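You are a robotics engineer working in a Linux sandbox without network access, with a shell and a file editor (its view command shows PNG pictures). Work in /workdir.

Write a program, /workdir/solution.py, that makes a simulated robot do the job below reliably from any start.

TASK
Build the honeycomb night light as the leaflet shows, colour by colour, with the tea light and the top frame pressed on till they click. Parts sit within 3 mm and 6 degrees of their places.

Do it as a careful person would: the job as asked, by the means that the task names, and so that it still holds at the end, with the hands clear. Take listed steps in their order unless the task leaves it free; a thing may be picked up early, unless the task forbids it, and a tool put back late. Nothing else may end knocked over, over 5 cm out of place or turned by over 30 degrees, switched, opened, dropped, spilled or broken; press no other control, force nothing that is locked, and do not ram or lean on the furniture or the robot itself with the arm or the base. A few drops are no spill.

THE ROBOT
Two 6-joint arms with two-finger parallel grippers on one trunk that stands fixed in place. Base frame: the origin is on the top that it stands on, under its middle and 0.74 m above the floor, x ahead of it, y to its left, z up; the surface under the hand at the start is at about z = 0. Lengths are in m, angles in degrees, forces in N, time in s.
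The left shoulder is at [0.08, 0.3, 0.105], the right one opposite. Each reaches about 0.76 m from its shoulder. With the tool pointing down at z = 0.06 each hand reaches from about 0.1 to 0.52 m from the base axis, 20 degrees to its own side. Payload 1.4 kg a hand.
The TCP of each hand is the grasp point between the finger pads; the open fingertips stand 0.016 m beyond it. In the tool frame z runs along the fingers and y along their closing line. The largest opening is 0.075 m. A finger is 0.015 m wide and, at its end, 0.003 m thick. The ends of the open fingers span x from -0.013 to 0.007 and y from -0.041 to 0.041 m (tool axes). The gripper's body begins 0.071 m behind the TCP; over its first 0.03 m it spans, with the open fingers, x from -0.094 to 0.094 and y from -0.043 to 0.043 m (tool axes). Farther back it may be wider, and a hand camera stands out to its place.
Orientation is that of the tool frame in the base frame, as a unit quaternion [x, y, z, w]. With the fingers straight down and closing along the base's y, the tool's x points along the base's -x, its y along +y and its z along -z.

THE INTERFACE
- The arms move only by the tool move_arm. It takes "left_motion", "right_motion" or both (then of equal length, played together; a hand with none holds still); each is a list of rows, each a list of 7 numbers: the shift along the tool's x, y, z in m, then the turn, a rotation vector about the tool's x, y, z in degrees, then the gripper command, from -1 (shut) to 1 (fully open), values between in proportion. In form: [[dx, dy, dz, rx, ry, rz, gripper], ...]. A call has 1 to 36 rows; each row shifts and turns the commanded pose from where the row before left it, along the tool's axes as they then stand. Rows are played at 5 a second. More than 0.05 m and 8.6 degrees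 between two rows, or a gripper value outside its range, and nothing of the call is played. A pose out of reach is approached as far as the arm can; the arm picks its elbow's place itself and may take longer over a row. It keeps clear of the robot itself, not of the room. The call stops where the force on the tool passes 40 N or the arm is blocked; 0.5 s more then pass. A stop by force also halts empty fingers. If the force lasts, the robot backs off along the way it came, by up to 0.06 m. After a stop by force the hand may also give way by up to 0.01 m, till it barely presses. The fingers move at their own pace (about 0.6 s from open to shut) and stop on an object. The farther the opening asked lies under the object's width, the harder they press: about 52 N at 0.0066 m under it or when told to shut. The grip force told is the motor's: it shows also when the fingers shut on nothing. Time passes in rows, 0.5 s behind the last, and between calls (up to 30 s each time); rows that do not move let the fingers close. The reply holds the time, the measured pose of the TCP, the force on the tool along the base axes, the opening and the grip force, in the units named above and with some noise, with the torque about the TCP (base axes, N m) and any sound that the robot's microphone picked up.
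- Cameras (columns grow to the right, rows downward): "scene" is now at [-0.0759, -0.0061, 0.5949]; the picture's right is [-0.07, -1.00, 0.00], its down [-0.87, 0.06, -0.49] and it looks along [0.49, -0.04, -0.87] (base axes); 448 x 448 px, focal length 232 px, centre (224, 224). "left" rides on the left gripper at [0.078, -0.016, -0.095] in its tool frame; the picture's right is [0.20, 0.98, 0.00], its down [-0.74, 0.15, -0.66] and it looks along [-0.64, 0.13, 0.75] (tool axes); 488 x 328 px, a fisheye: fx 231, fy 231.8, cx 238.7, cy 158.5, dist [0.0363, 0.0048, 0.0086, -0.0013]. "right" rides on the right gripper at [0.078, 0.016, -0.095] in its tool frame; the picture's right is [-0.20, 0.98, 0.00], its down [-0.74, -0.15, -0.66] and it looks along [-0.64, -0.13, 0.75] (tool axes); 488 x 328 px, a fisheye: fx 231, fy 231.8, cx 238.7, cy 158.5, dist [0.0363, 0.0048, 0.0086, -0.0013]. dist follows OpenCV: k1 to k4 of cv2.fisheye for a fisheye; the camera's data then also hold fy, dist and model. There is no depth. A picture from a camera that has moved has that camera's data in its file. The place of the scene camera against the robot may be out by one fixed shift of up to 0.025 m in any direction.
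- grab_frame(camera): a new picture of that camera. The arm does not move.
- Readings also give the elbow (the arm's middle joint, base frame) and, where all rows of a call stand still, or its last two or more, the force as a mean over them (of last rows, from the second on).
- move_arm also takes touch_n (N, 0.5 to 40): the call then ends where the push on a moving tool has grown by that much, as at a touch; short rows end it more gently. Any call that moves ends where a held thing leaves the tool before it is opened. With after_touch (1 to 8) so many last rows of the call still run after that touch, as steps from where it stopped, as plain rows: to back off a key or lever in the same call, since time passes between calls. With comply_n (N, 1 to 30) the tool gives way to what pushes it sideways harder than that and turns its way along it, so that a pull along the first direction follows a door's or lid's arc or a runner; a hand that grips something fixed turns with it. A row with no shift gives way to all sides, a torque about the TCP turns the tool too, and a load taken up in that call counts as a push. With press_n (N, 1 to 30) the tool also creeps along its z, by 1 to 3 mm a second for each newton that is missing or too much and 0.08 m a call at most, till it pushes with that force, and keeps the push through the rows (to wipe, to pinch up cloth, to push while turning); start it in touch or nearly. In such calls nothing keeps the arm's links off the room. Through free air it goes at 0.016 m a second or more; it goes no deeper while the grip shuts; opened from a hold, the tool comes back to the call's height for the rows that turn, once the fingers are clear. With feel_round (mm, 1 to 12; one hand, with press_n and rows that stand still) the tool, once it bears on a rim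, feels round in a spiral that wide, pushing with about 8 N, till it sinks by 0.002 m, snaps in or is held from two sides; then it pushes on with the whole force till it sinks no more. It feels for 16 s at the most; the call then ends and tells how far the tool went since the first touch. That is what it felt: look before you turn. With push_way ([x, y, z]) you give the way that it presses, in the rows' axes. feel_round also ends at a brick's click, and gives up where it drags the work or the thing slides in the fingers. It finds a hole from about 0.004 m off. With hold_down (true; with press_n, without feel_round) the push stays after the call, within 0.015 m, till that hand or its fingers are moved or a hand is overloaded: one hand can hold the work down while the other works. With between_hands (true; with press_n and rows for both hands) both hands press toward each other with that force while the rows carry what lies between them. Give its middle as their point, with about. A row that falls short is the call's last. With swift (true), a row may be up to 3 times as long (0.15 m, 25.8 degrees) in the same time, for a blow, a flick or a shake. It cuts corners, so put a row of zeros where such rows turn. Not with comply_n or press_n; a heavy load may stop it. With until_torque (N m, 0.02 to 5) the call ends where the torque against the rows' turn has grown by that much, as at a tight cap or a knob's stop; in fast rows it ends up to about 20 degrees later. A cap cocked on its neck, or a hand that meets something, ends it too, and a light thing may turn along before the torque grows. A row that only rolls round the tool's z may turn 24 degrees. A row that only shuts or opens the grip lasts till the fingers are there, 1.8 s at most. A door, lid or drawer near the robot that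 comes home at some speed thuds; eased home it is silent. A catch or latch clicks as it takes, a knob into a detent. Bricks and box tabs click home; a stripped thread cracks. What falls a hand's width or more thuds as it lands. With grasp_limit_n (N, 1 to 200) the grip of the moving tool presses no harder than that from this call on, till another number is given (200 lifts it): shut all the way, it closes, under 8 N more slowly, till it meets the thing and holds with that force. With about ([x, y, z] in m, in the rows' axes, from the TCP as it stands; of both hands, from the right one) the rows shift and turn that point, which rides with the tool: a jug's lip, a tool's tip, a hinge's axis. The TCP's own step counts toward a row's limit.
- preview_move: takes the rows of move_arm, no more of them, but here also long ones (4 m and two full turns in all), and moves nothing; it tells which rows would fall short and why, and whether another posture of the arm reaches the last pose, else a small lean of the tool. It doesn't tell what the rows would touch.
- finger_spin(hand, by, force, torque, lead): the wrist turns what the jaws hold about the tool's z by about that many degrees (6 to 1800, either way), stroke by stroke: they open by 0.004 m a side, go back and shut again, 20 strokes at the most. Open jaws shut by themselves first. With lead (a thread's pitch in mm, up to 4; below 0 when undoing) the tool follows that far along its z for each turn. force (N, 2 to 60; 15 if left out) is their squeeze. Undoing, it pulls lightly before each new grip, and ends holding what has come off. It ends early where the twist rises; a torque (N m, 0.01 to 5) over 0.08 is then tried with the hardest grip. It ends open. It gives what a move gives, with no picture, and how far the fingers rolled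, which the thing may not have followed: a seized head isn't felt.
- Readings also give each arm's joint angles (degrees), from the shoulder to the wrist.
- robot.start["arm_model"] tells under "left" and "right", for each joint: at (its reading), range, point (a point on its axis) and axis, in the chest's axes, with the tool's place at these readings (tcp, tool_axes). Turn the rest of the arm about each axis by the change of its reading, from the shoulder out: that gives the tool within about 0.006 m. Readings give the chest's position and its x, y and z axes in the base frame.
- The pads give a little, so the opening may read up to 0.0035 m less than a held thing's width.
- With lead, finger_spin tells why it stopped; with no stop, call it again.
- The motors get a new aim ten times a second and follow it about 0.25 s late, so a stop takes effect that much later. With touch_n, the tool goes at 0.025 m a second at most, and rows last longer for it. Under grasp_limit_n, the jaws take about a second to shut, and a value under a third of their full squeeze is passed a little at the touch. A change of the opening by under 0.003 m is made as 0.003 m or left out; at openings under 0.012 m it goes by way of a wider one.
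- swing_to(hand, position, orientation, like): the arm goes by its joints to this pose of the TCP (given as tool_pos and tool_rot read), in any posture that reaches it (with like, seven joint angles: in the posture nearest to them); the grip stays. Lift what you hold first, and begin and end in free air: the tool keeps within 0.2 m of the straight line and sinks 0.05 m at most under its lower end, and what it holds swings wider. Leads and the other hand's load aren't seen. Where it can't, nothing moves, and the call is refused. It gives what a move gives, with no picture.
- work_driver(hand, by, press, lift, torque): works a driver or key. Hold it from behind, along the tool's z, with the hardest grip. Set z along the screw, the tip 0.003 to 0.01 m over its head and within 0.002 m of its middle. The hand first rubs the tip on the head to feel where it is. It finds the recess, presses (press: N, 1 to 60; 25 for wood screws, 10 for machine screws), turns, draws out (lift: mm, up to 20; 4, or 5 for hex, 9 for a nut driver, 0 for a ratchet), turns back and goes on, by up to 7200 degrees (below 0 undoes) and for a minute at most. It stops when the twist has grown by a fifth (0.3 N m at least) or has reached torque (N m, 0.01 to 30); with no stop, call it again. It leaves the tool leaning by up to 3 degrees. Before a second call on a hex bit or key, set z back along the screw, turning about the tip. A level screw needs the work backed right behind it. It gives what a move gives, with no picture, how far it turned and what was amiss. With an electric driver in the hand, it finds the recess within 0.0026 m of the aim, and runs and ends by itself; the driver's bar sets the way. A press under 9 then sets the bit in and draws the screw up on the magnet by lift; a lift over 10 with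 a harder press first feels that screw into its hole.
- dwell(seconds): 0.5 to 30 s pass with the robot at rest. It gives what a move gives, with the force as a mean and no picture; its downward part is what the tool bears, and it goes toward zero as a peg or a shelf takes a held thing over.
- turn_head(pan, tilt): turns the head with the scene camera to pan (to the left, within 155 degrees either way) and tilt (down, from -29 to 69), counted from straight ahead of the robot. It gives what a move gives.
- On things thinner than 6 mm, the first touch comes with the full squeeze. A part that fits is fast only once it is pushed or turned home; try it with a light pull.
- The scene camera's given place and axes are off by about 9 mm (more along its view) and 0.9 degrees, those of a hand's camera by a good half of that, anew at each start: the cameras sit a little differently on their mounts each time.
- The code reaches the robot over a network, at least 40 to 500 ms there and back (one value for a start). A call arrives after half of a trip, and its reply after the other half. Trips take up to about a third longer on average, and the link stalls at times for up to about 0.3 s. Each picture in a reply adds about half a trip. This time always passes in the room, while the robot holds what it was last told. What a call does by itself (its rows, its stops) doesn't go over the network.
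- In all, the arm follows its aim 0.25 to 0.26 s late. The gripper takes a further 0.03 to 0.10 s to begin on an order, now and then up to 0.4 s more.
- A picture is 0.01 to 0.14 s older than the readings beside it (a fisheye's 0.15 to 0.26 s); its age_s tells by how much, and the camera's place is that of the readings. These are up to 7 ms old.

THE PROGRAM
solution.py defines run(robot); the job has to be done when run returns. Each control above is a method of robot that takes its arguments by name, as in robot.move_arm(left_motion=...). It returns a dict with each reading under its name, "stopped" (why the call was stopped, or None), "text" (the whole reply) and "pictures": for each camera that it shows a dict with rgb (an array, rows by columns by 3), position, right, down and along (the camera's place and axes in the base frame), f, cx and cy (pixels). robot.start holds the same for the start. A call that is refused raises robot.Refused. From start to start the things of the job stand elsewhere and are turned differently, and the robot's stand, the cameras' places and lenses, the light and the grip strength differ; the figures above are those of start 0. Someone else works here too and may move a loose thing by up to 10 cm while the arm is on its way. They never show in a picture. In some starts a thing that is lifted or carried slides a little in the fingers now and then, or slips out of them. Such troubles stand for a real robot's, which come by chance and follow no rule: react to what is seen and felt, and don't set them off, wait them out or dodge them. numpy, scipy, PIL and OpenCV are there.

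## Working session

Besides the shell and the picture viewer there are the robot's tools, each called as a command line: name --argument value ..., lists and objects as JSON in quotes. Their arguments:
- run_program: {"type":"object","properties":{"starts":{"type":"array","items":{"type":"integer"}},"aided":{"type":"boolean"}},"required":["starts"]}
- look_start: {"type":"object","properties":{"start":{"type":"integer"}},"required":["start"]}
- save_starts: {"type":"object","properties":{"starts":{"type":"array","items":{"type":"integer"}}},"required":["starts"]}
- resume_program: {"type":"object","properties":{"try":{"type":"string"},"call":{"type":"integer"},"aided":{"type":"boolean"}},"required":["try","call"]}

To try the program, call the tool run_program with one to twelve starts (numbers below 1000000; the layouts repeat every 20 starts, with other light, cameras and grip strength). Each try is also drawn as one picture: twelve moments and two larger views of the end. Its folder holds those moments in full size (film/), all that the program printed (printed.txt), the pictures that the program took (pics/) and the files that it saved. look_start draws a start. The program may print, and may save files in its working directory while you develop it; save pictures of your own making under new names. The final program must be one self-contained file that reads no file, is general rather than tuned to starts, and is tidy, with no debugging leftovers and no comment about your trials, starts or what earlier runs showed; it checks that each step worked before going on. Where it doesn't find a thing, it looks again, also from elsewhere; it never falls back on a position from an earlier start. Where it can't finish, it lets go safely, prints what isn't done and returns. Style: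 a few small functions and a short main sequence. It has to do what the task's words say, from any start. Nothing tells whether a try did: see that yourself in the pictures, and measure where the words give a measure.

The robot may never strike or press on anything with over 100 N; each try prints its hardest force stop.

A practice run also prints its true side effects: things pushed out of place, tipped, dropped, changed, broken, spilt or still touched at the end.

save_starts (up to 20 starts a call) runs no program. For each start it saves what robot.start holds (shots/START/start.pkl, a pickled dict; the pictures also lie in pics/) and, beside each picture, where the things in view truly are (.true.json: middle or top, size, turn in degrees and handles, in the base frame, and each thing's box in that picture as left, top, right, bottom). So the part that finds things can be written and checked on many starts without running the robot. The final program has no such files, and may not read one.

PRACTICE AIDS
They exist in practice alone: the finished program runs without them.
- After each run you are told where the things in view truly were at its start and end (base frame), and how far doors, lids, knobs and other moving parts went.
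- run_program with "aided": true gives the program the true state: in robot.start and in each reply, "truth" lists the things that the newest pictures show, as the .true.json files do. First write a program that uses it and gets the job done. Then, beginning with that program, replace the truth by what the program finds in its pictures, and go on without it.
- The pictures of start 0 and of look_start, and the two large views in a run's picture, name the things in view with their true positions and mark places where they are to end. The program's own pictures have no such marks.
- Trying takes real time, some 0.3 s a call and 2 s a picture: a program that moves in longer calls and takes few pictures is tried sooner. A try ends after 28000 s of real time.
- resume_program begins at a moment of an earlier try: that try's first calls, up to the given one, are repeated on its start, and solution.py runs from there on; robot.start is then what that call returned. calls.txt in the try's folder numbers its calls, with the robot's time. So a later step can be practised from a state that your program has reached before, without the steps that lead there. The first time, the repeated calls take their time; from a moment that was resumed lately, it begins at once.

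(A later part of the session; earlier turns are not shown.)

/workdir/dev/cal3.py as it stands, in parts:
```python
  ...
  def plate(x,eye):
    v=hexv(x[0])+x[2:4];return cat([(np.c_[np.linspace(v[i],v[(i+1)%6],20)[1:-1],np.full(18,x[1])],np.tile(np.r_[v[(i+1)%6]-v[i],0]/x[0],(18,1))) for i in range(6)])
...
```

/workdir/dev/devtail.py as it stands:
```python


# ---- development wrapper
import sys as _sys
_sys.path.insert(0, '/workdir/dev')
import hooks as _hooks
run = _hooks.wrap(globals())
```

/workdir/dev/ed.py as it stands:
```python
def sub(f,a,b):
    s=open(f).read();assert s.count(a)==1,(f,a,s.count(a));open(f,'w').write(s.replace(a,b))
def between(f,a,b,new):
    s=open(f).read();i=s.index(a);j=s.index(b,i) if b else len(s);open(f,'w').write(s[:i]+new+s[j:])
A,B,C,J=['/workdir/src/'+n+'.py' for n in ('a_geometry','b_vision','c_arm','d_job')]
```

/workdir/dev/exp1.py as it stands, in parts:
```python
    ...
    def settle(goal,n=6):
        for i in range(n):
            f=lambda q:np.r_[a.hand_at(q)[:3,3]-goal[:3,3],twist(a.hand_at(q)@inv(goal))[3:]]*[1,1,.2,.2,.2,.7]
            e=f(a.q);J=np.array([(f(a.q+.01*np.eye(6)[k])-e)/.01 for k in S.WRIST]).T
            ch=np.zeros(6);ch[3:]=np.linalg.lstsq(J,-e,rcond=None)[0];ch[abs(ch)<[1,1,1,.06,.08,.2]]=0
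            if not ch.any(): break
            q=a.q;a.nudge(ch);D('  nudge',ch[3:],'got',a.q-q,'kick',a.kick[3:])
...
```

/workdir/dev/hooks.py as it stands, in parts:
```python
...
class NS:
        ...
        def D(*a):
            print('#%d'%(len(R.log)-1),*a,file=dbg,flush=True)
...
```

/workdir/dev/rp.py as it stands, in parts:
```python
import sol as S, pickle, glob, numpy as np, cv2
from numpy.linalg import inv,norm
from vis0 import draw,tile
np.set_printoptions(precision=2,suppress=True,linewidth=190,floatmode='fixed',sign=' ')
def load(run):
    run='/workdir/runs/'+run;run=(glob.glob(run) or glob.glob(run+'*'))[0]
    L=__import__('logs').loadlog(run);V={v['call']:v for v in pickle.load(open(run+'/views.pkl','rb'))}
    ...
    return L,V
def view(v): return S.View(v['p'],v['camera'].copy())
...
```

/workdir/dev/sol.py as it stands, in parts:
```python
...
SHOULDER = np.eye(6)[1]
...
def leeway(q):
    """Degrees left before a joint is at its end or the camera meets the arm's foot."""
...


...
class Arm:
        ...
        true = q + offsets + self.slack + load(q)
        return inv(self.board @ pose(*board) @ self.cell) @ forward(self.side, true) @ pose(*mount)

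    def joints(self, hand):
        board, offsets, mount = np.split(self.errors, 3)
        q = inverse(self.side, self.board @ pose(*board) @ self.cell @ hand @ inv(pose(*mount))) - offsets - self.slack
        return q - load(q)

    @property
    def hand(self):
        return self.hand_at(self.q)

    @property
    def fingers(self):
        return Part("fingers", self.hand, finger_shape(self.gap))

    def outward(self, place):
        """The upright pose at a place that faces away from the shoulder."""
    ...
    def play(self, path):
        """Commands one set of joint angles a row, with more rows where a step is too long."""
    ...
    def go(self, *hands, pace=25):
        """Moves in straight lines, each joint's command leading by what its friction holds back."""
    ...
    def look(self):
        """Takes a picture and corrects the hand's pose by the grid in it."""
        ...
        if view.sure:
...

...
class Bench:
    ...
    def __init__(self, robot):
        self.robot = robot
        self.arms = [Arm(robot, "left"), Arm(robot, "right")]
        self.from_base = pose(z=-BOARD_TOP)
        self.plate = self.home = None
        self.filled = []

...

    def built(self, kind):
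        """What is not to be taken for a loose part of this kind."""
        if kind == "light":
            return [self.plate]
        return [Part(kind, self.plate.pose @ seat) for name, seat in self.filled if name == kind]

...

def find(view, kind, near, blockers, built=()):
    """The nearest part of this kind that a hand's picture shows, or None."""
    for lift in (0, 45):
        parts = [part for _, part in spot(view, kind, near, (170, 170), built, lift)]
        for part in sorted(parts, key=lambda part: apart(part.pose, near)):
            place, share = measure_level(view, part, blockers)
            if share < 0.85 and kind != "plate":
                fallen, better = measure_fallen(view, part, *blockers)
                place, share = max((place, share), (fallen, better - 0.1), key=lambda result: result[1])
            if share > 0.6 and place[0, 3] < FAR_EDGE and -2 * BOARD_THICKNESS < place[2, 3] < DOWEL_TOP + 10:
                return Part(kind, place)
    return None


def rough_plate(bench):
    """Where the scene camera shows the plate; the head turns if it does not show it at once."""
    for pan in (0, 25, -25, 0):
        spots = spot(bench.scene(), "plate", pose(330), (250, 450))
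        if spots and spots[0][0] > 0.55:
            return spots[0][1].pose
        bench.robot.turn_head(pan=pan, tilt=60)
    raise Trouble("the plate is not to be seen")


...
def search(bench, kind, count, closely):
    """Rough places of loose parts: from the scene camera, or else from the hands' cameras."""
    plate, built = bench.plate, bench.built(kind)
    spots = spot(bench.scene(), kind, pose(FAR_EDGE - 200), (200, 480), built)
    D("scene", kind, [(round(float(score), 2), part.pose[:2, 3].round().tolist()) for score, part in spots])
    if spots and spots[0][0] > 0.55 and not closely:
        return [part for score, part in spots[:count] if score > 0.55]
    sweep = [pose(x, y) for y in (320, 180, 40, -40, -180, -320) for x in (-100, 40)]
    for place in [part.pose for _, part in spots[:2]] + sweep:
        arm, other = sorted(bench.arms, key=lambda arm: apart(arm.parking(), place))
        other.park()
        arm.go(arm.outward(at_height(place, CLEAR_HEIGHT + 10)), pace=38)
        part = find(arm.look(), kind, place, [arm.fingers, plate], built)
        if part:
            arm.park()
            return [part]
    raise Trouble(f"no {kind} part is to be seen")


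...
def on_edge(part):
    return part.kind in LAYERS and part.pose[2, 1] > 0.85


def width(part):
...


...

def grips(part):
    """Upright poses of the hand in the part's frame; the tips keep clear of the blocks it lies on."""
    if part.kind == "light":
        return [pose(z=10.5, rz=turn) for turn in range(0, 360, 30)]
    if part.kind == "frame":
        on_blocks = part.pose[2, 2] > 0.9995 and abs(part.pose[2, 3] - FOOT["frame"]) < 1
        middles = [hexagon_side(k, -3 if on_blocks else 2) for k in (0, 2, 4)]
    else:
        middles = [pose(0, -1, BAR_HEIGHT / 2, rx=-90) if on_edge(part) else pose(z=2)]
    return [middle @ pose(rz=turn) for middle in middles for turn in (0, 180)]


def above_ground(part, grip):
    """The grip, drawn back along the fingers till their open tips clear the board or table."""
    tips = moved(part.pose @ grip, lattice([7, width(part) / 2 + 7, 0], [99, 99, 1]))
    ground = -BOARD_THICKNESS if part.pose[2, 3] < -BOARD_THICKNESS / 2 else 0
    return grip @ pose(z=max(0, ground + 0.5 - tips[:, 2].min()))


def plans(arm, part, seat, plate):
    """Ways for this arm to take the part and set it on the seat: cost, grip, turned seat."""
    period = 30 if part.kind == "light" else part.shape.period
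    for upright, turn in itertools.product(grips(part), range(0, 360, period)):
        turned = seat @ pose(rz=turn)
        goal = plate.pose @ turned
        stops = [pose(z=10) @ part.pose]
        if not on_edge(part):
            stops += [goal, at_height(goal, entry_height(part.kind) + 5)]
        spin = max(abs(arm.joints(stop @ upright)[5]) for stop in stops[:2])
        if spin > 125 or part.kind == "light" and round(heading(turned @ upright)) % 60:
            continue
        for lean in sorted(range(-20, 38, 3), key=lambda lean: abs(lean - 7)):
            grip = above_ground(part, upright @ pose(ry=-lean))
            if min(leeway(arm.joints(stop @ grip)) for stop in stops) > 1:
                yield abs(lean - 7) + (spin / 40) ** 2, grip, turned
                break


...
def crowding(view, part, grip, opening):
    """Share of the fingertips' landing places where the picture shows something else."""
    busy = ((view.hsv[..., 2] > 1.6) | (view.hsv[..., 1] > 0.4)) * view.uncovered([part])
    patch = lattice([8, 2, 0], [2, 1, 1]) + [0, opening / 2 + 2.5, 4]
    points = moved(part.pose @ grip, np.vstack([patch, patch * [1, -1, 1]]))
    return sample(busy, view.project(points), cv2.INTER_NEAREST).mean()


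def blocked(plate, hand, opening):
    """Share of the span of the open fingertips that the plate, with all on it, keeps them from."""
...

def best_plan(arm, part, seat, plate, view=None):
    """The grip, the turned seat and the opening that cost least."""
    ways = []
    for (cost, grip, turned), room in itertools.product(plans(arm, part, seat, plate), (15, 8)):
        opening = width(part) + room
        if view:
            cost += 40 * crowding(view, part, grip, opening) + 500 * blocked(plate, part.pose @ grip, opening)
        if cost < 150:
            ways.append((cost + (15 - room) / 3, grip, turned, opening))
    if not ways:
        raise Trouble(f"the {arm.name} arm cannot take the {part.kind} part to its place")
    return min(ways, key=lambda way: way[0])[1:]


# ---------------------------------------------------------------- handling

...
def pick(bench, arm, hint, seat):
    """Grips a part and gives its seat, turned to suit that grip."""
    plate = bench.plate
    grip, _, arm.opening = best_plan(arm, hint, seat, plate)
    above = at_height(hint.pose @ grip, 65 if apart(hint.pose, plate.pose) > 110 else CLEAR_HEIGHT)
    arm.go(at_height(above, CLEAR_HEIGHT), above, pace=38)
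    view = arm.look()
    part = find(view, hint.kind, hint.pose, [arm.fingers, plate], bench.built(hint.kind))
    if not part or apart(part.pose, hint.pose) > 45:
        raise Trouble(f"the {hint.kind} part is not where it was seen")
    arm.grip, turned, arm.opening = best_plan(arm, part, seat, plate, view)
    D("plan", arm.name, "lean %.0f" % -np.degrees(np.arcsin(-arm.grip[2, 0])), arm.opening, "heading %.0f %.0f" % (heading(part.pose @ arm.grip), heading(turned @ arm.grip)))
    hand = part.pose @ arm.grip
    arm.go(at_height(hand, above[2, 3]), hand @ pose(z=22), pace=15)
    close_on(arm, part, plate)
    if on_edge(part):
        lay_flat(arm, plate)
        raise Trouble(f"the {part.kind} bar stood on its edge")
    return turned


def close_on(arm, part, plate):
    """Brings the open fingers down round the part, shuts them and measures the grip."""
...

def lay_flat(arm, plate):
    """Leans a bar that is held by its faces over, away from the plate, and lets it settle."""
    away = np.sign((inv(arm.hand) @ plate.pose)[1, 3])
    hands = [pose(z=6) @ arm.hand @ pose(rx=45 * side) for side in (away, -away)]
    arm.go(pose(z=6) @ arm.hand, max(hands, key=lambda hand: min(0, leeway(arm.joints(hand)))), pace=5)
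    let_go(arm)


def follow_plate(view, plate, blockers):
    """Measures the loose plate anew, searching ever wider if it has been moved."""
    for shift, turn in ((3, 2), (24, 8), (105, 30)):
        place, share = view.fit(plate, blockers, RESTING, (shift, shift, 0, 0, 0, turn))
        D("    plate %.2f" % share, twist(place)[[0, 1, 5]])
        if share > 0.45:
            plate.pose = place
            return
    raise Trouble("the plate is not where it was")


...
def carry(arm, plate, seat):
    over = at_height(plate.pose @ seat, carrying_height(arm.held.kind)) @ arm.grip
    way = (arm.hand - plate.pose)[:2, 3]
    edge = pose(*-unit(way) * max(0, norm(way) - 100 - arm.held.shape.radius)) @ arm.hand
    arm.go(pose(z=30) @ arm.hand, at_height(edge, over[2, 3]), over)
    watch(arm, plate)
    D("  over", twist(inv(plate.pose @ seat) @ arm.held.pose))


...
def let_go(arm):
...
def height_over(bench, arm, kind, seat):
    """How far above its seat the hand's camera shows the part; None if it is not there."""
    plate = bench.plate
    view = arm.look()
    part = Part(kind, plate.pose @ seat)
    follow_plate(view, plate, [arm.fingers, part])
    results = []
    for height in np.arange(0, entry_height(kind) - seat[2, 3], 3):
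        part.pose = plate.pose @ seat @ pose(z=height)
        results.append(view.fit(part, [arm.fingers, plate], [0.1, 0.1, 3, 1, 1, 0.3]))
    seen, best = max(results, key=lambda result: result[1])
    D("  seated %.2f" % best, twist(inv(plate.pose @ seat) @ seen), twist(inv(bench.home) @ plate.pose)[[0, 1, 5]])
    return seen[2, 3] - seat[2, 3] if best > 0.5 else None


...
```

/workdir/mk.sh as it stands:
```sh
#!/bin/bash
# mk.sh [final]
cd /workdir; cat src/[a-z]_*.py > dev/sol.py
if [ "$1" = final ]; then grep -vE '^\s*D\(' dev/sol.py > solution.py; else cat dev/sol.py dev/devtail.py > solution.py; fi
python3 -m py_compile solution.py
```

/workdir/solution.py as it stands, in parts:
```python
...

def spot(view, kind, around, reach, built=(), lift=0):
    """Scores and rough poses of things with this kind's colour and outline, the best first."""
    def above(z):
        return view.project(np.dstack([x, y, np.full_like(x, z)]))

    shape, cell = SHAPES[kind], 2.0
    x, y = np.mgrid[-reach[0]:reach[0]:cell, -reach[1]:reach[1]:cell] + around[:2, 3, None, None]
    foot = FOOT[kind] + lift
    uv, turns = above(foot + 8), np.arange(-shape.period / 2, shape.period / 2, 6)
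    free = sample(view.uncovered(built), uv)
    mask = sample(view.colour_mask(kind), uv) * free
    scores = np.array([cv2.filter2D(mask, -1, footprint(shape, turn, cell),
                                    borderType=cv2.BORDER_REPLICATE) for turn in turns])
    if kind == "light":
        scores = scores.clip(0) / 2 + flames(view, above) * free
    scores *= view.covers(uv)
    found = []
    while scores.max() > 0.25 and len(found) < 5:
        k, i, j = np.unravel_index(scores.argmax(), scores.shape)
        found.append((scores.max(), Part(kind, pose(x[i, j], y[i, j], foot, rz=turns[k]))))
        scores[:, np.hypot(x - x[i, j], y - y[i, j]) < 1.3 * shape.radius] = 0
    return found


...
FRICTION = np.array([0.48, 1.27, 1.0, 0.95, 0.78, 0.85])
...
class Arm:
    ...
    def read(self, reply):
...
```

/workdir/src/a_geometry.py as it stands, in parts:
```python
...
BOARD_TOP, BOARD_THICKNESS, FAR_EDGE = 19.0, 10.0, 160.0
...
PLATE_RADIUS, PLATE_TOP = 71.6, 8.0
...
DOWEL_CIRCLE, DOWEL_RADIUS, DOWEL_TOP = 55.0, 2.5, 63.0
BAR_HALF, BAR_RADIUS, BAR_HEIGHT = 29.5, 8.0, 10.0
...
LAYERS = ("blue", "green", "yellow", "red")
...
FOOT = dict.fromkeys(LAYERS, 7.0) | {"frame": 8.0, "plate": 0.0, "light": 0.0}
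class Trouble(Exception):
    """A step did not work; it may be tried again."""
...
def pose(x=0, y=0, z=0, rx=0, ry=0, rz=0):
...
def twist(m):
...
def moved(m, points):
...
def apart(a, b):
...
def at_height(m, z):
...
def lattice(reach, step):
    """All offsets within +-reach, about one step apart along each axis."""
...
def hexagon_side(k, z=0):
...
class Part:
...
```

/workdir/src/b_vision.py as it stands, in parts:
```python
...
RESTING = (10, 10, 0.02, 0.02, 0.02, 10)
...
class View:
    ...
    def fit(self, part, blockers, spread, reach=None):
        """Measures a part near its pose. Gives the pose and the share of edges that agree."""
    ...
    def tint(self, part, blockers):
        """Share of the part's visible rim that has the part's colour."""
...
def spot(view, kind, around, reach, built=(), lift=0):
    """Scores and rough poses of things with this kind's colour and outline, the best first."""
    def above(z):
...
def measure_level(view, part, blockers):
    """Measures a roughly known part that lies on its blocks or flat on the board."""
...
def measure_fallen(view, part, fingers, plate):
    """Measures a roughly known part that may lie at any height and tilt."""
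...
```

```bash
cd /workdir && PYTHONPATH=dev python3 - <<'E'
from ed import *
between(J,'def find(','def rough_plate(','''def find(view, kind, near, blockers, built=()):
    """The part of this kind that a hand's picture shows (of bars, the nearest), or None."""
    for lift in (0, 45):
        parts = [part for score, part in spot(view, kind, near, (170, 170), built, lift)
                 if part.pose[0, 3] < FAR_EDGE and (score > 0.7 or kind != "light")]
        for part in sorted(parts, key=lambda part: kind in LAYERS and apart(part.pose, near)):
            place, share = measure_level(view, part, blockers)
            if share < 0.85 and kind != "plate":
                fallen, better = measure_fallen(view, part, *blockers)
                place, share = max((place, share), (fallen, better - 0.1), key=lambda result: result[1])
            if share > 0.6 and place[0, 3] < FAR_EDGE:
                return Part(kind, place)
    return None


''')
between(J,'    def built(','    @property\n    def clicked','''    def built(self, kind):
        return [Part(kind, self.plate.pose @ seat) for name, seat in self.filled if name == kind]

''')
sub(J,'(200, 480), built)','(200, 480), [plate] if kind == "light" else built)')
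sub(J,'for place in [part.pose for _, part in spots[:2]] + sweep:','for place in [part.pose for _, part in spots[:2]] + [plate.pose] + sweep:')
sub(J,'ground + 0.5 - tips','ground + 2 - tips')
sub(J,'''def plans(''','''def body_is_clear(hand, plate):
    """Whether the wide body of the gripper stays above the loose parts and the dowels."""
    body = moved(hand, lattice([94, 43, 0], [20, 20, 1]) + [0, 0, 87])
    over_plate = norm(body[:, :2] - plate.pose[:2, 3], axis=1) < PLATE_RADIUS
    return (body[:, 2] > np.where(over_plate, DOWEL_TOP, 18)).all()


def plans(''')
sub(J,'''            if min(leeway(arm.joints(stop @ grip)) for stop in stops) > 1:
''','''            if all(leeway(arm.joints(stop @ grip)) > 1 for stop in stops) and body_is_clear(part.pose @ grip, plate):
''')
sub(J,'part.pose[2, 1] > 0.85','part.pose[2, 1] > 0.75')
sub(J,'''    patch = lattice([8, 2, 0], [2, 1, 1]) + [0, opening / 2 + 2.5, 4]
''','''    patch = lattice([10, 2, 4], [2, 1, 4]) + [0, opening / 2 + 2.5, 6]
''')
sub(J,'''    return seen[2, 3] - seat[2, 3] if best > 0.5 else None
''','''    there = best > 0.5 and view.tint(Part(kind, seen), [arm.fingers, plate]) > 0.08
    return seen[2, 3] - seat[2, 3] if there else None
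''')
E
./mk.sh; python3 dev/undef.py | grep -v "unused local"; ls shots | tr '\n' ' '; cat dev/t4.py; python3 dev/moves.py '020_start46' | grep plate
```

```text
unused {'run'}
long lines []
0 1 10 11 12 13 14 15 16 17 18 19 2 3 4 5 6 7 8 9 from rp import *
import json
for n in range(20):
    st=pickle.load(open(f'shots/{n}/start.pkl','rb'));p=st['pictures']['scene'];v=S.View(p,S.pose(z=-19)@S.camera_pose(p))
    pl=S.spot(v,'plate',S.pose(330),(250,450));s='%d pl %s'%(n,['%.2f'%c[0] for c in pl]);pl=pl[0][1]
    T=json.load(open(f'shots/{n}/pics/000_scene.true.json'))['things']
    sh=np.array(T[0]['centre'][:2])*1000-pl.pose[:2,3]
    for k in ('light','frame',*S.LAYERS):
        s+=' '+k[0]+':'+','.join('%.0f/%.0f'%(100*sc,min([norm(np.array(t['centre'][:2])*1000-c.pose[:2,3]-sh) for t in T if k in t['name']]+[999])) for sc,c in S.spot(v,k,pl.pose,(230,460),[pl]*(k=='light')))
    print(s)
315 531.8 dowelled hexagon plate [338 -40  51 -93   0] -> [340 -86  51 -92   0]  [[2.7, -1.1, 1.0]]
```

```bash
cd /workdir && awk -F'[# ]' '$2>=296 && $2<=322' runs/020_start46/dbg.txt | cut -c1-150; python3 dev/moves.py 020_start46 290 320 held | grep -i "yellow\|plate"; python3 - <<'E'
import sys;sys.path.insert(0,'/workdir/dev')
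from rp import *
L,V=load('020_start46')
for c in range(304,318):
    if c in V and 'hand' in V[c]: print(c,S.twist(V[c]['hand']),V[c]['q'])
E
```

```text
#301     plate 0.73 [-22.96  -9.56  -1.24]
#301   seated 0.36 [-0.00  0.02  5.08 -0.13 -0.18  0.05] [-2.84  0.14 -0.92]
#304 scene yellow [(0.95, [28.0, 174.0]), (0.93, [-66.0, 176.0])]
#304 costs [[3.0, 3.0], [3.0, 3.0]] 1 0
#306 measure yellow [-58.89 171.47   7.00   0.00   0.00  -0.14] [(47, 98), (25, 70)]
#306 plan left lean 7 31.0 heading -0 30
#308     track 0.97 0.96 [-0.08 -0.08  0.12 -0.36  0.19  0.05]
#310     track 0.96 0.91 [ 0.44  0.16 -0.61 -0.02 -0.34 -0.05]
#311     steer 1 [ 0.74 -0.55  0.02]
#314     track 0.82 0.88 [-0.17 -0.03  0.25  0.31 -0.06 -0.08]
#314   closed gap 15.7 [ 0.49 -0.97 -0.16 -1.37  0.21 -0.09]
#316 look left True jump [-0.45  5.60  0.22]
#316     track 0.86 0.95 [-0.57 -0.31  0.95 -0.38  0.22 -0.14]
#316     plate 0.16 [-22.49  -7.89   0.62]
#316     plate 0.28 [-22.87 -32.11   0.71]
#316     plate 0.79 [-22.84 -51.42  -0.92]
#316   over [24.15 40.55 52.68 -0.30 -0.10 -2.23]
#318     track 1.00 1.00 [-0.15 -0.03  0.19  0.01  0.18  0.06]
#318     plate 0.76 [-22.80 -51.21  -1.00]
#318   hover 2.1 [ 1.19  1.54  3.12 -0.76 -0.25  0.04]
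#321     steer 3 [-0.07 -0.37  0.07]
#322     track 1.00 1.00 [-0.05  0.00  0.02  0.06 -0.02 -0.03]
#322     plate 0.76 [-22.75 -51.36  -0.98]
#322   hover 1.3 [-1.06 -0.92  3.74 -1.33  0.47 -0.02]
293 489.9 yellow drilled bar [295 237  31  -2   0] -> [313 141  87  -3   1] held [[-2.1, 2.0, -1.9]]
294 491.2 yellow drilled bar [313 141  87  -3   1] -> [310 142  31  -2   0]  [[-2.6, 2.1, -0.7]]
313 527.1 yellow drilled bar [310 142  31  -2   0] -> [310 136  32  -2   1] held [[-1.0, 0.3, 0.1]]
315 531.8 dowelled hexagon plate [338 -40  51 -93   0] -> [340 -86  51 -92   0]  [[2.7, -1.1, 1.0]]
315 531.8 yellow drilled bar [310 136  32  -2   1] -> [319   3 105  26   1] held [[2.7, -1.1, 1.0]]
315 531.8 yellow drilled bar [386 -43  52  87   0] -> [387 -88  52  88   0]  [[2.7, -1.1, 1.0]]
315 531.8 yellow drilled bar [400 132  31  -2   0] -> [397  84  31  -2   0]  [[2.7, -1.1, 1.0]]
317 562.6 yellow drilled bar [319   3 105  26   1] -> [318 -42  90  28   2] held [[0.5, 0.1, -1.0]]
306 [-65.16 175.07  65.81   0.07  -6.86  -0.27] [  30.01    6.60  103.04   64.24   93.59   27.40]
308 [-59.96 172.03  32.69  -0.04  -6.98  -0.04] [  30.16    8.78  108.19   56.71   93.62   27.69]
310 [-57.03 170.43  11.33  -0.16  -7.28  -0.05] [  30.25   10.48  111.22   51.73   93.63   27.69]
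314 [-57.41 164.53   8.93  -1.31  -6.83  -0.09] [  30.45   10.97  111.16   51.09   92.62   28.00]
316 [-43.39  37.29  81.51   0.40  -7.29  26.87] [ 45.57  27.25  72.08  76.81  96.71  71.40]
```

```bash
cd /workdir && PYTHONPATH=dev python3 - <<'E'
from ed import *
between(J,'def grips(','def above_ground(','''def grips(part):
    """Upright poses of the hand in the part's frame; the tips keep clear of the blocks it lies on."""
    if part.kind == "light":
        return [pose(z=10.5, rz=turn) for turn in range(0, 360, 30)]
    on_blocks = part.pose[2, 2] > 0.9995 and abs(part.pose[2, 3] - FOOT[part.kind]) < 0.7
    if part.kind == "frame":
        middles = [hexagon_side(k, -2 if on_blocks else 4) for k in (0, 2, 4)]
    else:
        middle = pose(0, -1, BAR_HEIGHT / 2, rx=-90) if on_edge(part) else pose(z=4)
        middles = [pose(x) @ middle for x in ([0] if on_blocks else [0, -12, 12])]
    return [middle @ pose(rz=turn) for middle in middles for turn in (0, 180)]


''')
sub(J,'ground + 2 - tips','ground + 3 - tips')
sub(J,'''    patch = lattice([10, 2, 4], [2, 1, 4]) + [0, opening / 2 + 2.5, 6]
''','''    sweep = (opening - width(part)) / 4 + 1
    patch = lattice([10, sweep, 4], [2, 1, 4]) + [0, width(part) / 2 + 2.5 + sweep, 3]
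''')
sub(J,'''"""Share of the fingertips' landing places where the picture shows something else."""''','''"""Share of the closing fingertips' way where the picture shows something else."""''')
between(J,'def best_plan(','# ---------------------------------------------------------------- handling','''def best_plan(bench, arm, part, seat, view=None):
    """The grip, the turned seat and the opening that cost least; a grip tried before costs more."""
    ways = []
    for (cost, grip, turned), room in itertools.product(plans(arm, part, seat, bench.plate), (15, 8)):
        hand, opening = part.pose @ grip, width(part) + room
        if view:
            cost += 40 * crowding(view, part, grip, opening) + 500 * blocked(bench.plate, hand, opening)
        if cost < 150:
            cost += (15 - room) / 3 + 10 * sum(apart(hand, other) < 5 for other in bench.gripped_at)
            ways.append((cost, grip, turned, opening))
    if not ways:
        raise Trouble(f"the {arm.name} arm cannot take the {part.kind} part to its place")
    return min(ways, key=lambda way: way[0])[1:]


''')
sub(J,'best_plan(arm, hint, seat, plate)','best_plan(bench, arm, hint, seat)')
sub(J,'best_plan(arm, part, seat, plate, view)','best_plan(bench, arm, part, seat, view)')
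sub(J,'self.filled = []','self.filled, self.gripped_at = [], []')
sub(J,'''    hand = part.pose @ arm.grip
    arm.go(at_height(hand, above[2, 3]), hand @ pose(z=22), pace=15)
    close_on(arm, part, plate)
''','''    hand = part.pose @ arm.grip
    bench.gripped_at.append(hand)
    arm.go(at_height(hand @ pose(z=22), above[2, 3]), hand @ pose(z=22), pace=15)
    close_on(arm, part, plate)
    lift(arm, plate)
''')
between(J,'def lay_flat(','def follow_plate(','''def lift(arm, plate):
    """Lifts the gripped part a little; lets go again if the board or the plate comes along."""
    start, joints = arm.hand, arm.q
    arm.go(pose(z=12) @ start, pace=8)
    view = arm.look()
    arm.held.pose = arm.hand @ inv(arm.grip)
    near_plate = apart(start, plate.pose) < PLATE_RADIUS + 10
    if (arm.hand - start)[2, 3] < 5 or near_plate and view.fit(plate, [arm.fingers, arm.held], RESTING, (9, 9, 0, 0, 0, 6))[1] < 0.45:
        arm.play([joints - SHOULDER, joints])
        kind, arm.held = arm.held.kind, None
        raise Trouble(f"the fingers caught more than the {kind} part")


def lay_flat(arm, plate):
    """Leans a bar that is held by its faces over, away from the plate, and lets it settle."""
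    away = np.sign((inv(arm.hand) @ plate.pose)[1, 3])
    hands = [pose(z=-5) @ arm.hand @ pose(rx=50 * side) for side in (away, -away)]
    arm.go(max(hands, key=lambda hand: min(0, leeway(arm.joints(hand)))), pace=5)
    let_go(arm)


''')
sub(J,'arm.go(pose(z=30) @ arm.hand, at_height(edge','arm.go(pose(z=18) @ arm.hand, at_height(edge')
E
./mk.sh; python3 dev/undef.py | grep -v "unused local"; f(){ awk -F'[# ]' -v a=$2 -v b=$3 '$2>=a && $2<=b' runs/020_start$1/dbg.txt | cut -c1-130; python3 dev/moves.py 020_start$1 $2 $3 held; }; f 41 718 800 | grep -v "track\|  plate\|costs"
```

```text
unused {'run'}
long lines [1079]
#720 scene red [(0.81, [-60.0, -114.0]), (0.25, [62.0, 70.0])]
#722 measure red [ -48.72 -111.07   -0.00    0.00    0.00  -24.69] [(13, 50), (12, 48)]
#722 measure red [ -51.82 -106.84    9.43   84.87  -23.21  -14.08] [(58, 99), (57, 100), (57, 99), (57, 90), (56, 100), (56, 100),
#722 plan right lean 0 25.0 heading -24 30
#735     steer 8 [-1.80  0.79  0.71]
#740   closed gap 9.5 [-6.50 14.63 13.86 15.38 -1.49 -1.26]
#743 TROUBLE the red bar stood on its edge
#746 scene red [(0.86, [-52.0, -104.0]), (0.28, [-96.0, -82.0])]
#748 measure red [-47.93 -98.84  -0.00   0.00  -0.00 -24.37] [(25, 57), (7, 31)]
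#748 measure red [-49.93 -94.95  10.06  70.56 -24.63 -16.96] [(76, 96), (76, 96), (76, 96), (76, 96), (76, 96), (76, 96), (76, 96)
#752 measure red [ -39.16 -102.04    0.00   -0.00   -0.00  -27.06] [(15, 55), (7, 37)]
#752 measure red [-47.34 -96.12   8.89  79.24 -19.54 -21.83] [(49, 95), (49, 92), (48, 95), (47, 95), (47, 94), (47, 94), (47, 94)
#752 plan left lean 0 25.0 heading -27 30
#759     steer 3 [ 0.62 -0.16  0.27]
#763 TROUBLE the grip missed the red part
#768 scene red [(0.78, [-58.0, -108.0]), (0.25, [-16.0, -134.0])]
#770 measure red [ -47.23 -107.02    0.00   -0.00   -0.00  -29.68] [(13, 51), (13, 50)]
#770 measure red [ -53.97 -111.87    8.41  -91.40   21.36  -24.46] [(56, 100), (55, 100), (55, 99), (55, 99), (54, 98), (54, 97), 
#770 plan right lean 0 25.0 heading -29 30
#774     steer 0 [-0.43 -0.21 -0.46]
#776   closed gap 9.5 [-1.27  3.49  5.70 -5.37  2.94  0.04]
#779 TROUBLE the red bar stood on its edge
#782 scene red [(0.95, [-58.0, -90.0])]
#784 measure red [-50.54 -86.87  -0.00   0.00   0.00 -15.90] [(50, 98), (18, 60)]
#784 plan right lean 7 31.0 heading -16 30
#788     steer 0 [-0.09 -0.15  0.00]
#793   closed gap 15.0 [ 0.12  0.56  1.65  0.32 -0.10 -0.02]
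#795   over [ 0.63 -1.34 40.48  0.19 -0.33 -0.93]
#797   hover 1.0 [ 0.49  0.85  2.90  0.22 -0.71 -0.17]
== /workdir/runs/020_start41
739 1251.8 red drilled bar [ 284 -113   32  -25   86] -> [ 286 -105   32  -34   98] held [[-0.4, 0.6, -0.5]]
741 1257.2 red drilled bar [ 286 -105   32  -34   98] -> [ 284 -113   37  -29   55] held [[0.1, -0.8, 1.1]]
742 1258.2 red drilled bar [ 284 -113   37  -29   55] -> [ 287 -106   32  -27   90]  [[-0.6, 0.6, -0.2]]
743 1260.9 red drilled bar [ 287 -106   32  -27   90] -> [ 289 -104   32  -27  105]  [[-0.5, -0.7, -0.2]]
758 1298.7 red drilled bar [ 289 -104   32  -27  105] -> [ 287 -107   32  -29   90]  [[0.0, 0.2, -0.1]]
775 1331.9 red drilled bar [ 286 -108   32  -30   85] -> [ 286 -108   33  -30   99] held [[1.0, -0.9, -0.1]]
777 1337.0 red drilled bar [ 286 -108   33  -30   99] -> [ 284 -113   40  -24   56] held [[1.2, 0.1, 0.3]]
778 1338.0 red drilled bar [ 284 -113   40  -24   56] -> [ 283 -114   33  -23   53]  [[0.2, 0.2, -0.8]]
779 1340.7 red drilled bar [ 283 -114   33  -23   53] -> [291 -92  24 -17 180]  [[-1.0, 0.5, 0.1]]
794 1368.5 red drilled bar [291 -92  24 -17 180] -> [377 -37 102  30 179] held [[0.7, 0.7, 0.3]]
796 1370.8 red drilled bar [377 -37 102  30 179] -> [376 -35  90  31 179] held [[1.3, 1.5, -0.2]]
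799 1373.8 red drilled bar [376 -37  90  31 180] -> [378 -34  90  31 179] held [[2.2, 0.7, 0.3]]
800 1374.8 red drilled bar [378 -34  90  31 179] -> [374 -36  90  31 179] held [[0.2, 0.3, 0.6]]
```

```bash
cd /workdir && PYTHONPATH=dev python3 - <<'E'
from ed import *
between(J,'def lift(','def lay_flat(','''def lift(arm):
    """Lifts the gripped part a little, and sets it down again if the board comes along."""
    start, joints = arm.hand, arm.q
    arm.go(pose(z=14) @ start, pace=8)
    arm.look()
    D("  lifted", (arm.hand - start)[:3, 3])
    if (arm.hand - start)[2, 3] < 4:
        arm.play([joints, joints + FRICTION * SHOULDER, joints])
        kind, arm.held = arm.held.kind, None
        raise Trouble(f"the fingers caught more than the {kind} part")


''')
sub(J,'lift(arm, plate)','lift(arm)')
sub(J,'pose(z=-5) @ arm.hand @ pose(rx=50','pose(z=-9) @ arm.hand @ pose(rx=50')
s=open(J).read().replace('for lift in (0, 45)','for raised in (0, 45)').replace('built, lift)','built, raised)');open(J,'w').write(s)
s=open(B).read().replace('built=(), lift=0','built=(), raised=0').replace('FOOT[kind] + lift','FOOT[kind] + raised');open(B,'w').write(s)
E
./mk.sh; python3 dev/undef.py | grep -v "unused local"; mv dev/slip.json dev/slip_off.json; ./mk.sh final; grep -n "\bD(" solution.py; wc -l solution.py
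```

```text
unused {'run'}
long lines []
1277 solution.py
```

save_starts --starts '[200,201,202,203,204,205,206,207,208,209,210,211,212,213,214,215,216,217,218,219]'

```text
shots/200: start.pkl, pics/000_scene.true.json, pics/000_right.true.json, pics/000_left.true.json
shots/201: start.pkl, pics/000_scene.true.json, pics/000_right.true.json, pics/000_left.true.json
shots/202: start.pkl, pics/000_scene.true.json, pics/000_right.true.json, pics/000_left.true.json
shots/203: start.pkl, pics/000_scene.true.json, pics/000_right.true.json, pics/000_left.true.json
shots/204: start.pkl, pics/000_scene.true.json, pics/000_right.true.json, pics/000_left.true.json
shots/205: start.pkl, pics/000_scene.true.json, pics/000_right.true.json, pics/000_left.true.json
shots/206: start.pkl, pics/000_scene.true.json, pics/000_right.true.json, pics/000_left.true.json
shots/207: start.pkl, pics/000_scene.true.json, pics/000_right.true.json, pics/000_left.true.json
shots/208: start.pkl, pics/000_scene.true.json, pics/000_right.true.json, pics/000_left.true.json
shots/209: start.pkl, pics/000_scene.true.json, pics/000_right.true.json, pics/000_left.true.json
shots/210: start.pkl, pics/000_scene.true.json, pics/000_right.true.json, pics/000_left.true.json
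shots/211: start.pkl, pics/000_scene.true.json, pics/000_right.true.json, pics/000_left.true.json
shots/212: start.pkl, pics/000_scene.true.json, pics/000_right.true.json, pics/000_left.true.json
shots/213: start.pkl, pics/000_scene.true.json, pics/000_right.true.json, pics/000_left.true.json
shots/214: start.pkl, pics/000_scene.true.json, pics/000_right.true.json, pics/000_left.true.json
shots/215: start.pkl, pics/000_scene.true.json, pics/000_right.true.json, pics/000_left.true.json
shots/216: start.pkl, pics/000_scene.true.json, pics/000_right.true.json, pics/000_left.true.json
shots/217: start.pkl, pics/000_scene.true.json, pics/000_right.true.json, pics/000_left.true.json
shots/218: start.pkl, pics/000_scene.true.json, pics/000_right.true.json, pics/000_left.true.json
shots/219: start.pkl, pics/000_scene.true.json, pics/000_right.true.json, pics/000_left.true.json
```

```bash
cd /workdir && cat mk.sh && wc -l src/*.py && cat src/a_geometry.py
```

```text
#!/bin/bash
# mk.sh [final]
cd /workdir; cat src/[a-z]_*.py > dev/sol.py
if [ "$1" = final ]; then grep -vE '^\s*D\(' dev/sol.py > solution.py; else cat dev/sol.py dev/devtail.py > solution.py; fi
python3 -m py_compile solution.py
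  211 src/a_geometry.py
  344 src/b_vision.py
  252 src/c_arm.py
  487 src/d_job.py
 1294 total
"""Builds the honeycomb night light: tea light, blue, green, yellow and red bars, top frame.

Lengths are in mm, angles in degrees. Poses are 4 x 4 matrices in the frame of the craft
board (z = 0 on its top), whose printed grid tells a hand camera where it truly is.
"""
import itertools
import time
from contextlib import suppress

import cv2
import numpy as np
from numpy.linalg import inv, norm
from scipy.ndimage import gaussian_filter1d
from scipy.optimize import least_squares, linear_sum_assignment
from scipy.spatial import ConvexHull
from scipy.spatial.transform import Rotation

BOARD_TOP, BOARD_THICKNESS, FAR_EDGE = 19.0, 10.0, 160.0
GRID = 20.0
PLATE_RADIUS, PLATE_TOP = 71.6, 8.0
RING_TOP = 12.0
DOWEL_CIRCLE, DOWEL_RADIUS, DOWEL_TOP = 55.0, 2.5, 63.0
BAR_HALF, BAR_RADIUS, BAR_HEIGHT = 29.5, 8.0, 10.0
LIGHT_RADIUS, LIGHT_HEIGHT, FLAME_MIDDLE, FLAME_TOP = 18.5, 19.0, 27.0, 38.0
CLEAR_HEIGHT = 90.0
LAYERS = ("blue", "green", "yellow", "red")
# How high the parts are laid out: the bars and the frame lie on small blocks.
FOOT = dict.fromkeys(LAYERS, 7.0) | {"frame": 8.0, "plate": 0.0, "light": 0.0}


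class Trouble(Exception):
    """A step did not work; it may be tried again."""


# ---------------------------------------------------------------- poses

def poses(twists):
    twists = np.array(twists, float).reshape(-1, 6)
    out = np.tile(np.eye(4), (len(twists), 1, 1))
    out[:, :3, :3] = Rotation.from_rotvec(twists[:, 3:], degrees=True).as_matrix()
    out[:, :3, 3] = twists[:, :3]
    return out


def pose(x=0, y=0, z=0, rx=0, ry=0, rz=0):
    return poses([x, y, z, rx, ry, rz])[0]


def twist(m):
    return np.r_[m[:3, 3], Rotation.from_matrix(m[:3, :3]).as_rotvec(degrees=True)]


def moved(m, points):
    return np.asarray(points) @ np.swapaxes(m[..., :3, :3], -1, -2) + m[..., None, :3, 3]


def heading(m):
    return np.degrees(np.arctan2(-m[0, 1], m[1, 1]))


def apart(a, b):
    return norm(a[:2, 3] - b[:2, 3])


def at_height(m, z):
    return pose(z=z - m[2, 3]) @ m


def unit(vectors):
    return vectors / np.maximum(norm(vectors, axis=-1, keepdims=True), 1e-9)


def lattice(reach, step):
    """All offsets within +-reach, about one step apart along each axis."""
    axes = [np.linspace(-r, r, 2 * int(np.ceil(r / s)) + 1) for r, s in zip(reach, step)]
    return np.array(list(itertools.product(*axes)))


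def linearise(errors, count):
    """The errors, and their slopes against small changes of count unknowns."""
    now = errors(np.zeros(count))
    return now, np.array([errors(probe) - now for probe in 0.01 * np.eye(count)]).T / 0.01


def newton_step(errors, count):
    now, slopes = linearise(errors, count)
    return np.linalg.lstsq(slopes, -now, rcond=None)[0]


def hexagon_side(k, z=0):
    return pose(rz=60 * k) @ pose(DOWEL_CIRCLE * np.sqrt(0.75), 0, z, rz=90)


# ---------------------------------------------------------------- shapes of the parts

def circle(radius, count, start=0, sweep=360):
    angles = np.radians(start + (np.arange(count) + 0.5) * sweep / count)
    return radius * np.c_[np.cos(angles), np.sin(angles), np.zeros(count)]


class Shape:
    """Convex solids, and points on the edges that a picture shows of them."""

    def __init__(self, period=360):
        self.period, self.radius = period, 0
        self.corners, self.planes = [], []
        self.edges = np.zeros((0, 8))

    def add_solid(self, corners):
        self.radius = max(self.radius, norm(corners[:, :2], axis=1).max())
        self.corners.append(corners)
        self.planes.append(np.unique(ConvexHull(corners).equations.round(5), axis=0))

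    def add_edges(self, points, tangents, wall=0, bulge=0):
        """wall: height to the twin edge; bulge: radius of the cylinder whose flank it is."""
        extra = np.tile([wall, bulge], (len(points), 1))
        self.edges = np.vstack([self.edges, np.c_[points, unit(tangents), extra]])

    def add_rim(self, points, wall=0):
        self.add_edges(points, np.roll(points, -1, 0) - np.roll(points, 1, 0), wall)

    def add_prism(self, outline, height, corners=None):
        corners = outline if corners is None else corners
        self.add_solid(np.vstack([corners, corners + [0, 0, height]]))
        self.add_rim(outline + [0, 0, height], -height)
        self.add_rim(outline, height)

    def add_flanks(self, foot, radius, height):
        axis = foot + np.outer(np.arange(3, height - 3, 3), [0, 0, 1])
        for bulge in (radius, -radius):
            self.add_edges(axis, np.tile([0.0, 0, 1], (len(axis), 1)), bulge=bulge)

    def add_link(self, place, height, holes):
        flank = np.linspace([-BAR_HALF, -BAR_RADIUS, 0], [BAR_HALF, -BAR_RADIUS, 0], 19)[1:-1]
        half = np.vstack([flank, circle(BAR_RADIUS, 9, -90, 180) + [BAR_HALF, 0, 0]])
        self.add_prism(moved(place, np.vstack([half, -half])), height)
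        for x, z in itertools.product((-DOWEL_CIRCLE / 2, DOWEL_CIRCLE / 2), holes):
            self.add_rim(moved(place, circle(DOWEL_RADIUS, 14) + [x, 0, z]))

    def add_shape(self, other, place):
        for corners in other.corners:
            self.add_solid(moved(place, corners))
        points, tangents, extra = np.split(other.edges, [3, 6], axis=1)
        self.edges = np.vstack([self.edges, np.c_[moved(place, points), tangents @ place[:3, :3].T, extra]])

    def hides(self, eye, points):
        """Which points lie behind a solid as seen from the eye (both in the shape's frame)."""
        hidden = np.zeros(len(points), bool)
        for planes in self.planes:
            rate = (points - eye) @ planes[:, :3].T + 1e-12
            cut = -(planes[:, :3] @ eye + planes[:, 3] + 0.15) / rate
            enter = np.where(rate < 0, cut, 0).max(1)
            hidden |= enter < np.where(rate > 0, cut, 1).min(1).clip(max=1)
        return hidden


def plate_shape():
    shape = Shape(60)
    corners = circle(PLATE_RADIUS, 6)
    sides = [np.linspace(a, b, 24)[1:-1] for a, b in zip(corners, np.roll(corners, -1, 0))]
    shape.add_solid(np.vstack([corners, corners + [0, 0, PLATE_TOP]]))
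    shape.add_rim(np.vstack(sides) + [0, 0, PLATE_TOP])
    for foot in circle(DOWEL_CIRCLE, 6) + [0, 0, PLATE_TOP]:
        ring = circle(DOWEL_RADIUS, 8) + foot
        shape.add_solid(np.vstack([ring, ring + [0, 0, DOWEL_TOP - PLATE_TOP]]))
        shape.add_flanks(foot, DOWEL_RADIUS, DOWEL_TOP - PLATE_TOP)
    return shape


def bar_shape():
    shape = Shape(180)
    shape.add_link(pose(), BAR_HEIGHT, [0, BAR_HEIGHT])
    return shape


def frame_shape():
    shape = Shape(120)
    for k in range(6):
        upper = k % 2 == 0
        shape.add_link(hexagon_side(k, upper * BAR_HEIGHT / 2), BAR_HEIGHT / 2, [BAR_HEIGHT / 2] * upper)
    return shape


def light_shape():
    shape = Shape(1)
    bevel = np.array([0, 0, 0.7])
    shape.add_prism(circle(LIGHT_RADIUS, 48) + bevel, LIGHT_HEIGHT - bevel[2], circle(LIGHT_RADIUS, 16) + bevel)
    shape.add_flanks(np.zeros(3), LIGHT_RADIUS, LIGHT_HEIGHT)
    shape.add_solid(np.vstack([circle(5, 6) + [0, 0, LIGHT_HEIGHT], circle(3, 6) + [0, 0, FLAME_TOP]]))
    return shape


def finger_shape(gap):
    """The fingers in the hand's frame: origin between the tips, z up, x away from the camera."""
    shape = Shape()
    sections = [np.array([[x, y + gap / 2, z] for x in (-7.5, back) for y in (-0.3, thickness)])
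                for z, back, thickness in ((-0.5, 8, 3.5), (30, 22, 10), (62, 75, 27), (90, 94, 27))]
    for side, k in itertools.product((1, -1), range(3)):
        shape.add_solid(np.vstack(sections[k:k + 2]) * [1, side, 1])
    return shape


SHAPES = dict.fromkeys(LAYERS, bar_shape())
SHAPES.update(plate=plate_shape(), frame=frame_shape(), light=light_shape())


class Part:
    def __init__(self, kind, place, shape=None):
        self.kind, self.pose, self.shape = kind, place, shape or SHAPES[kind]
```

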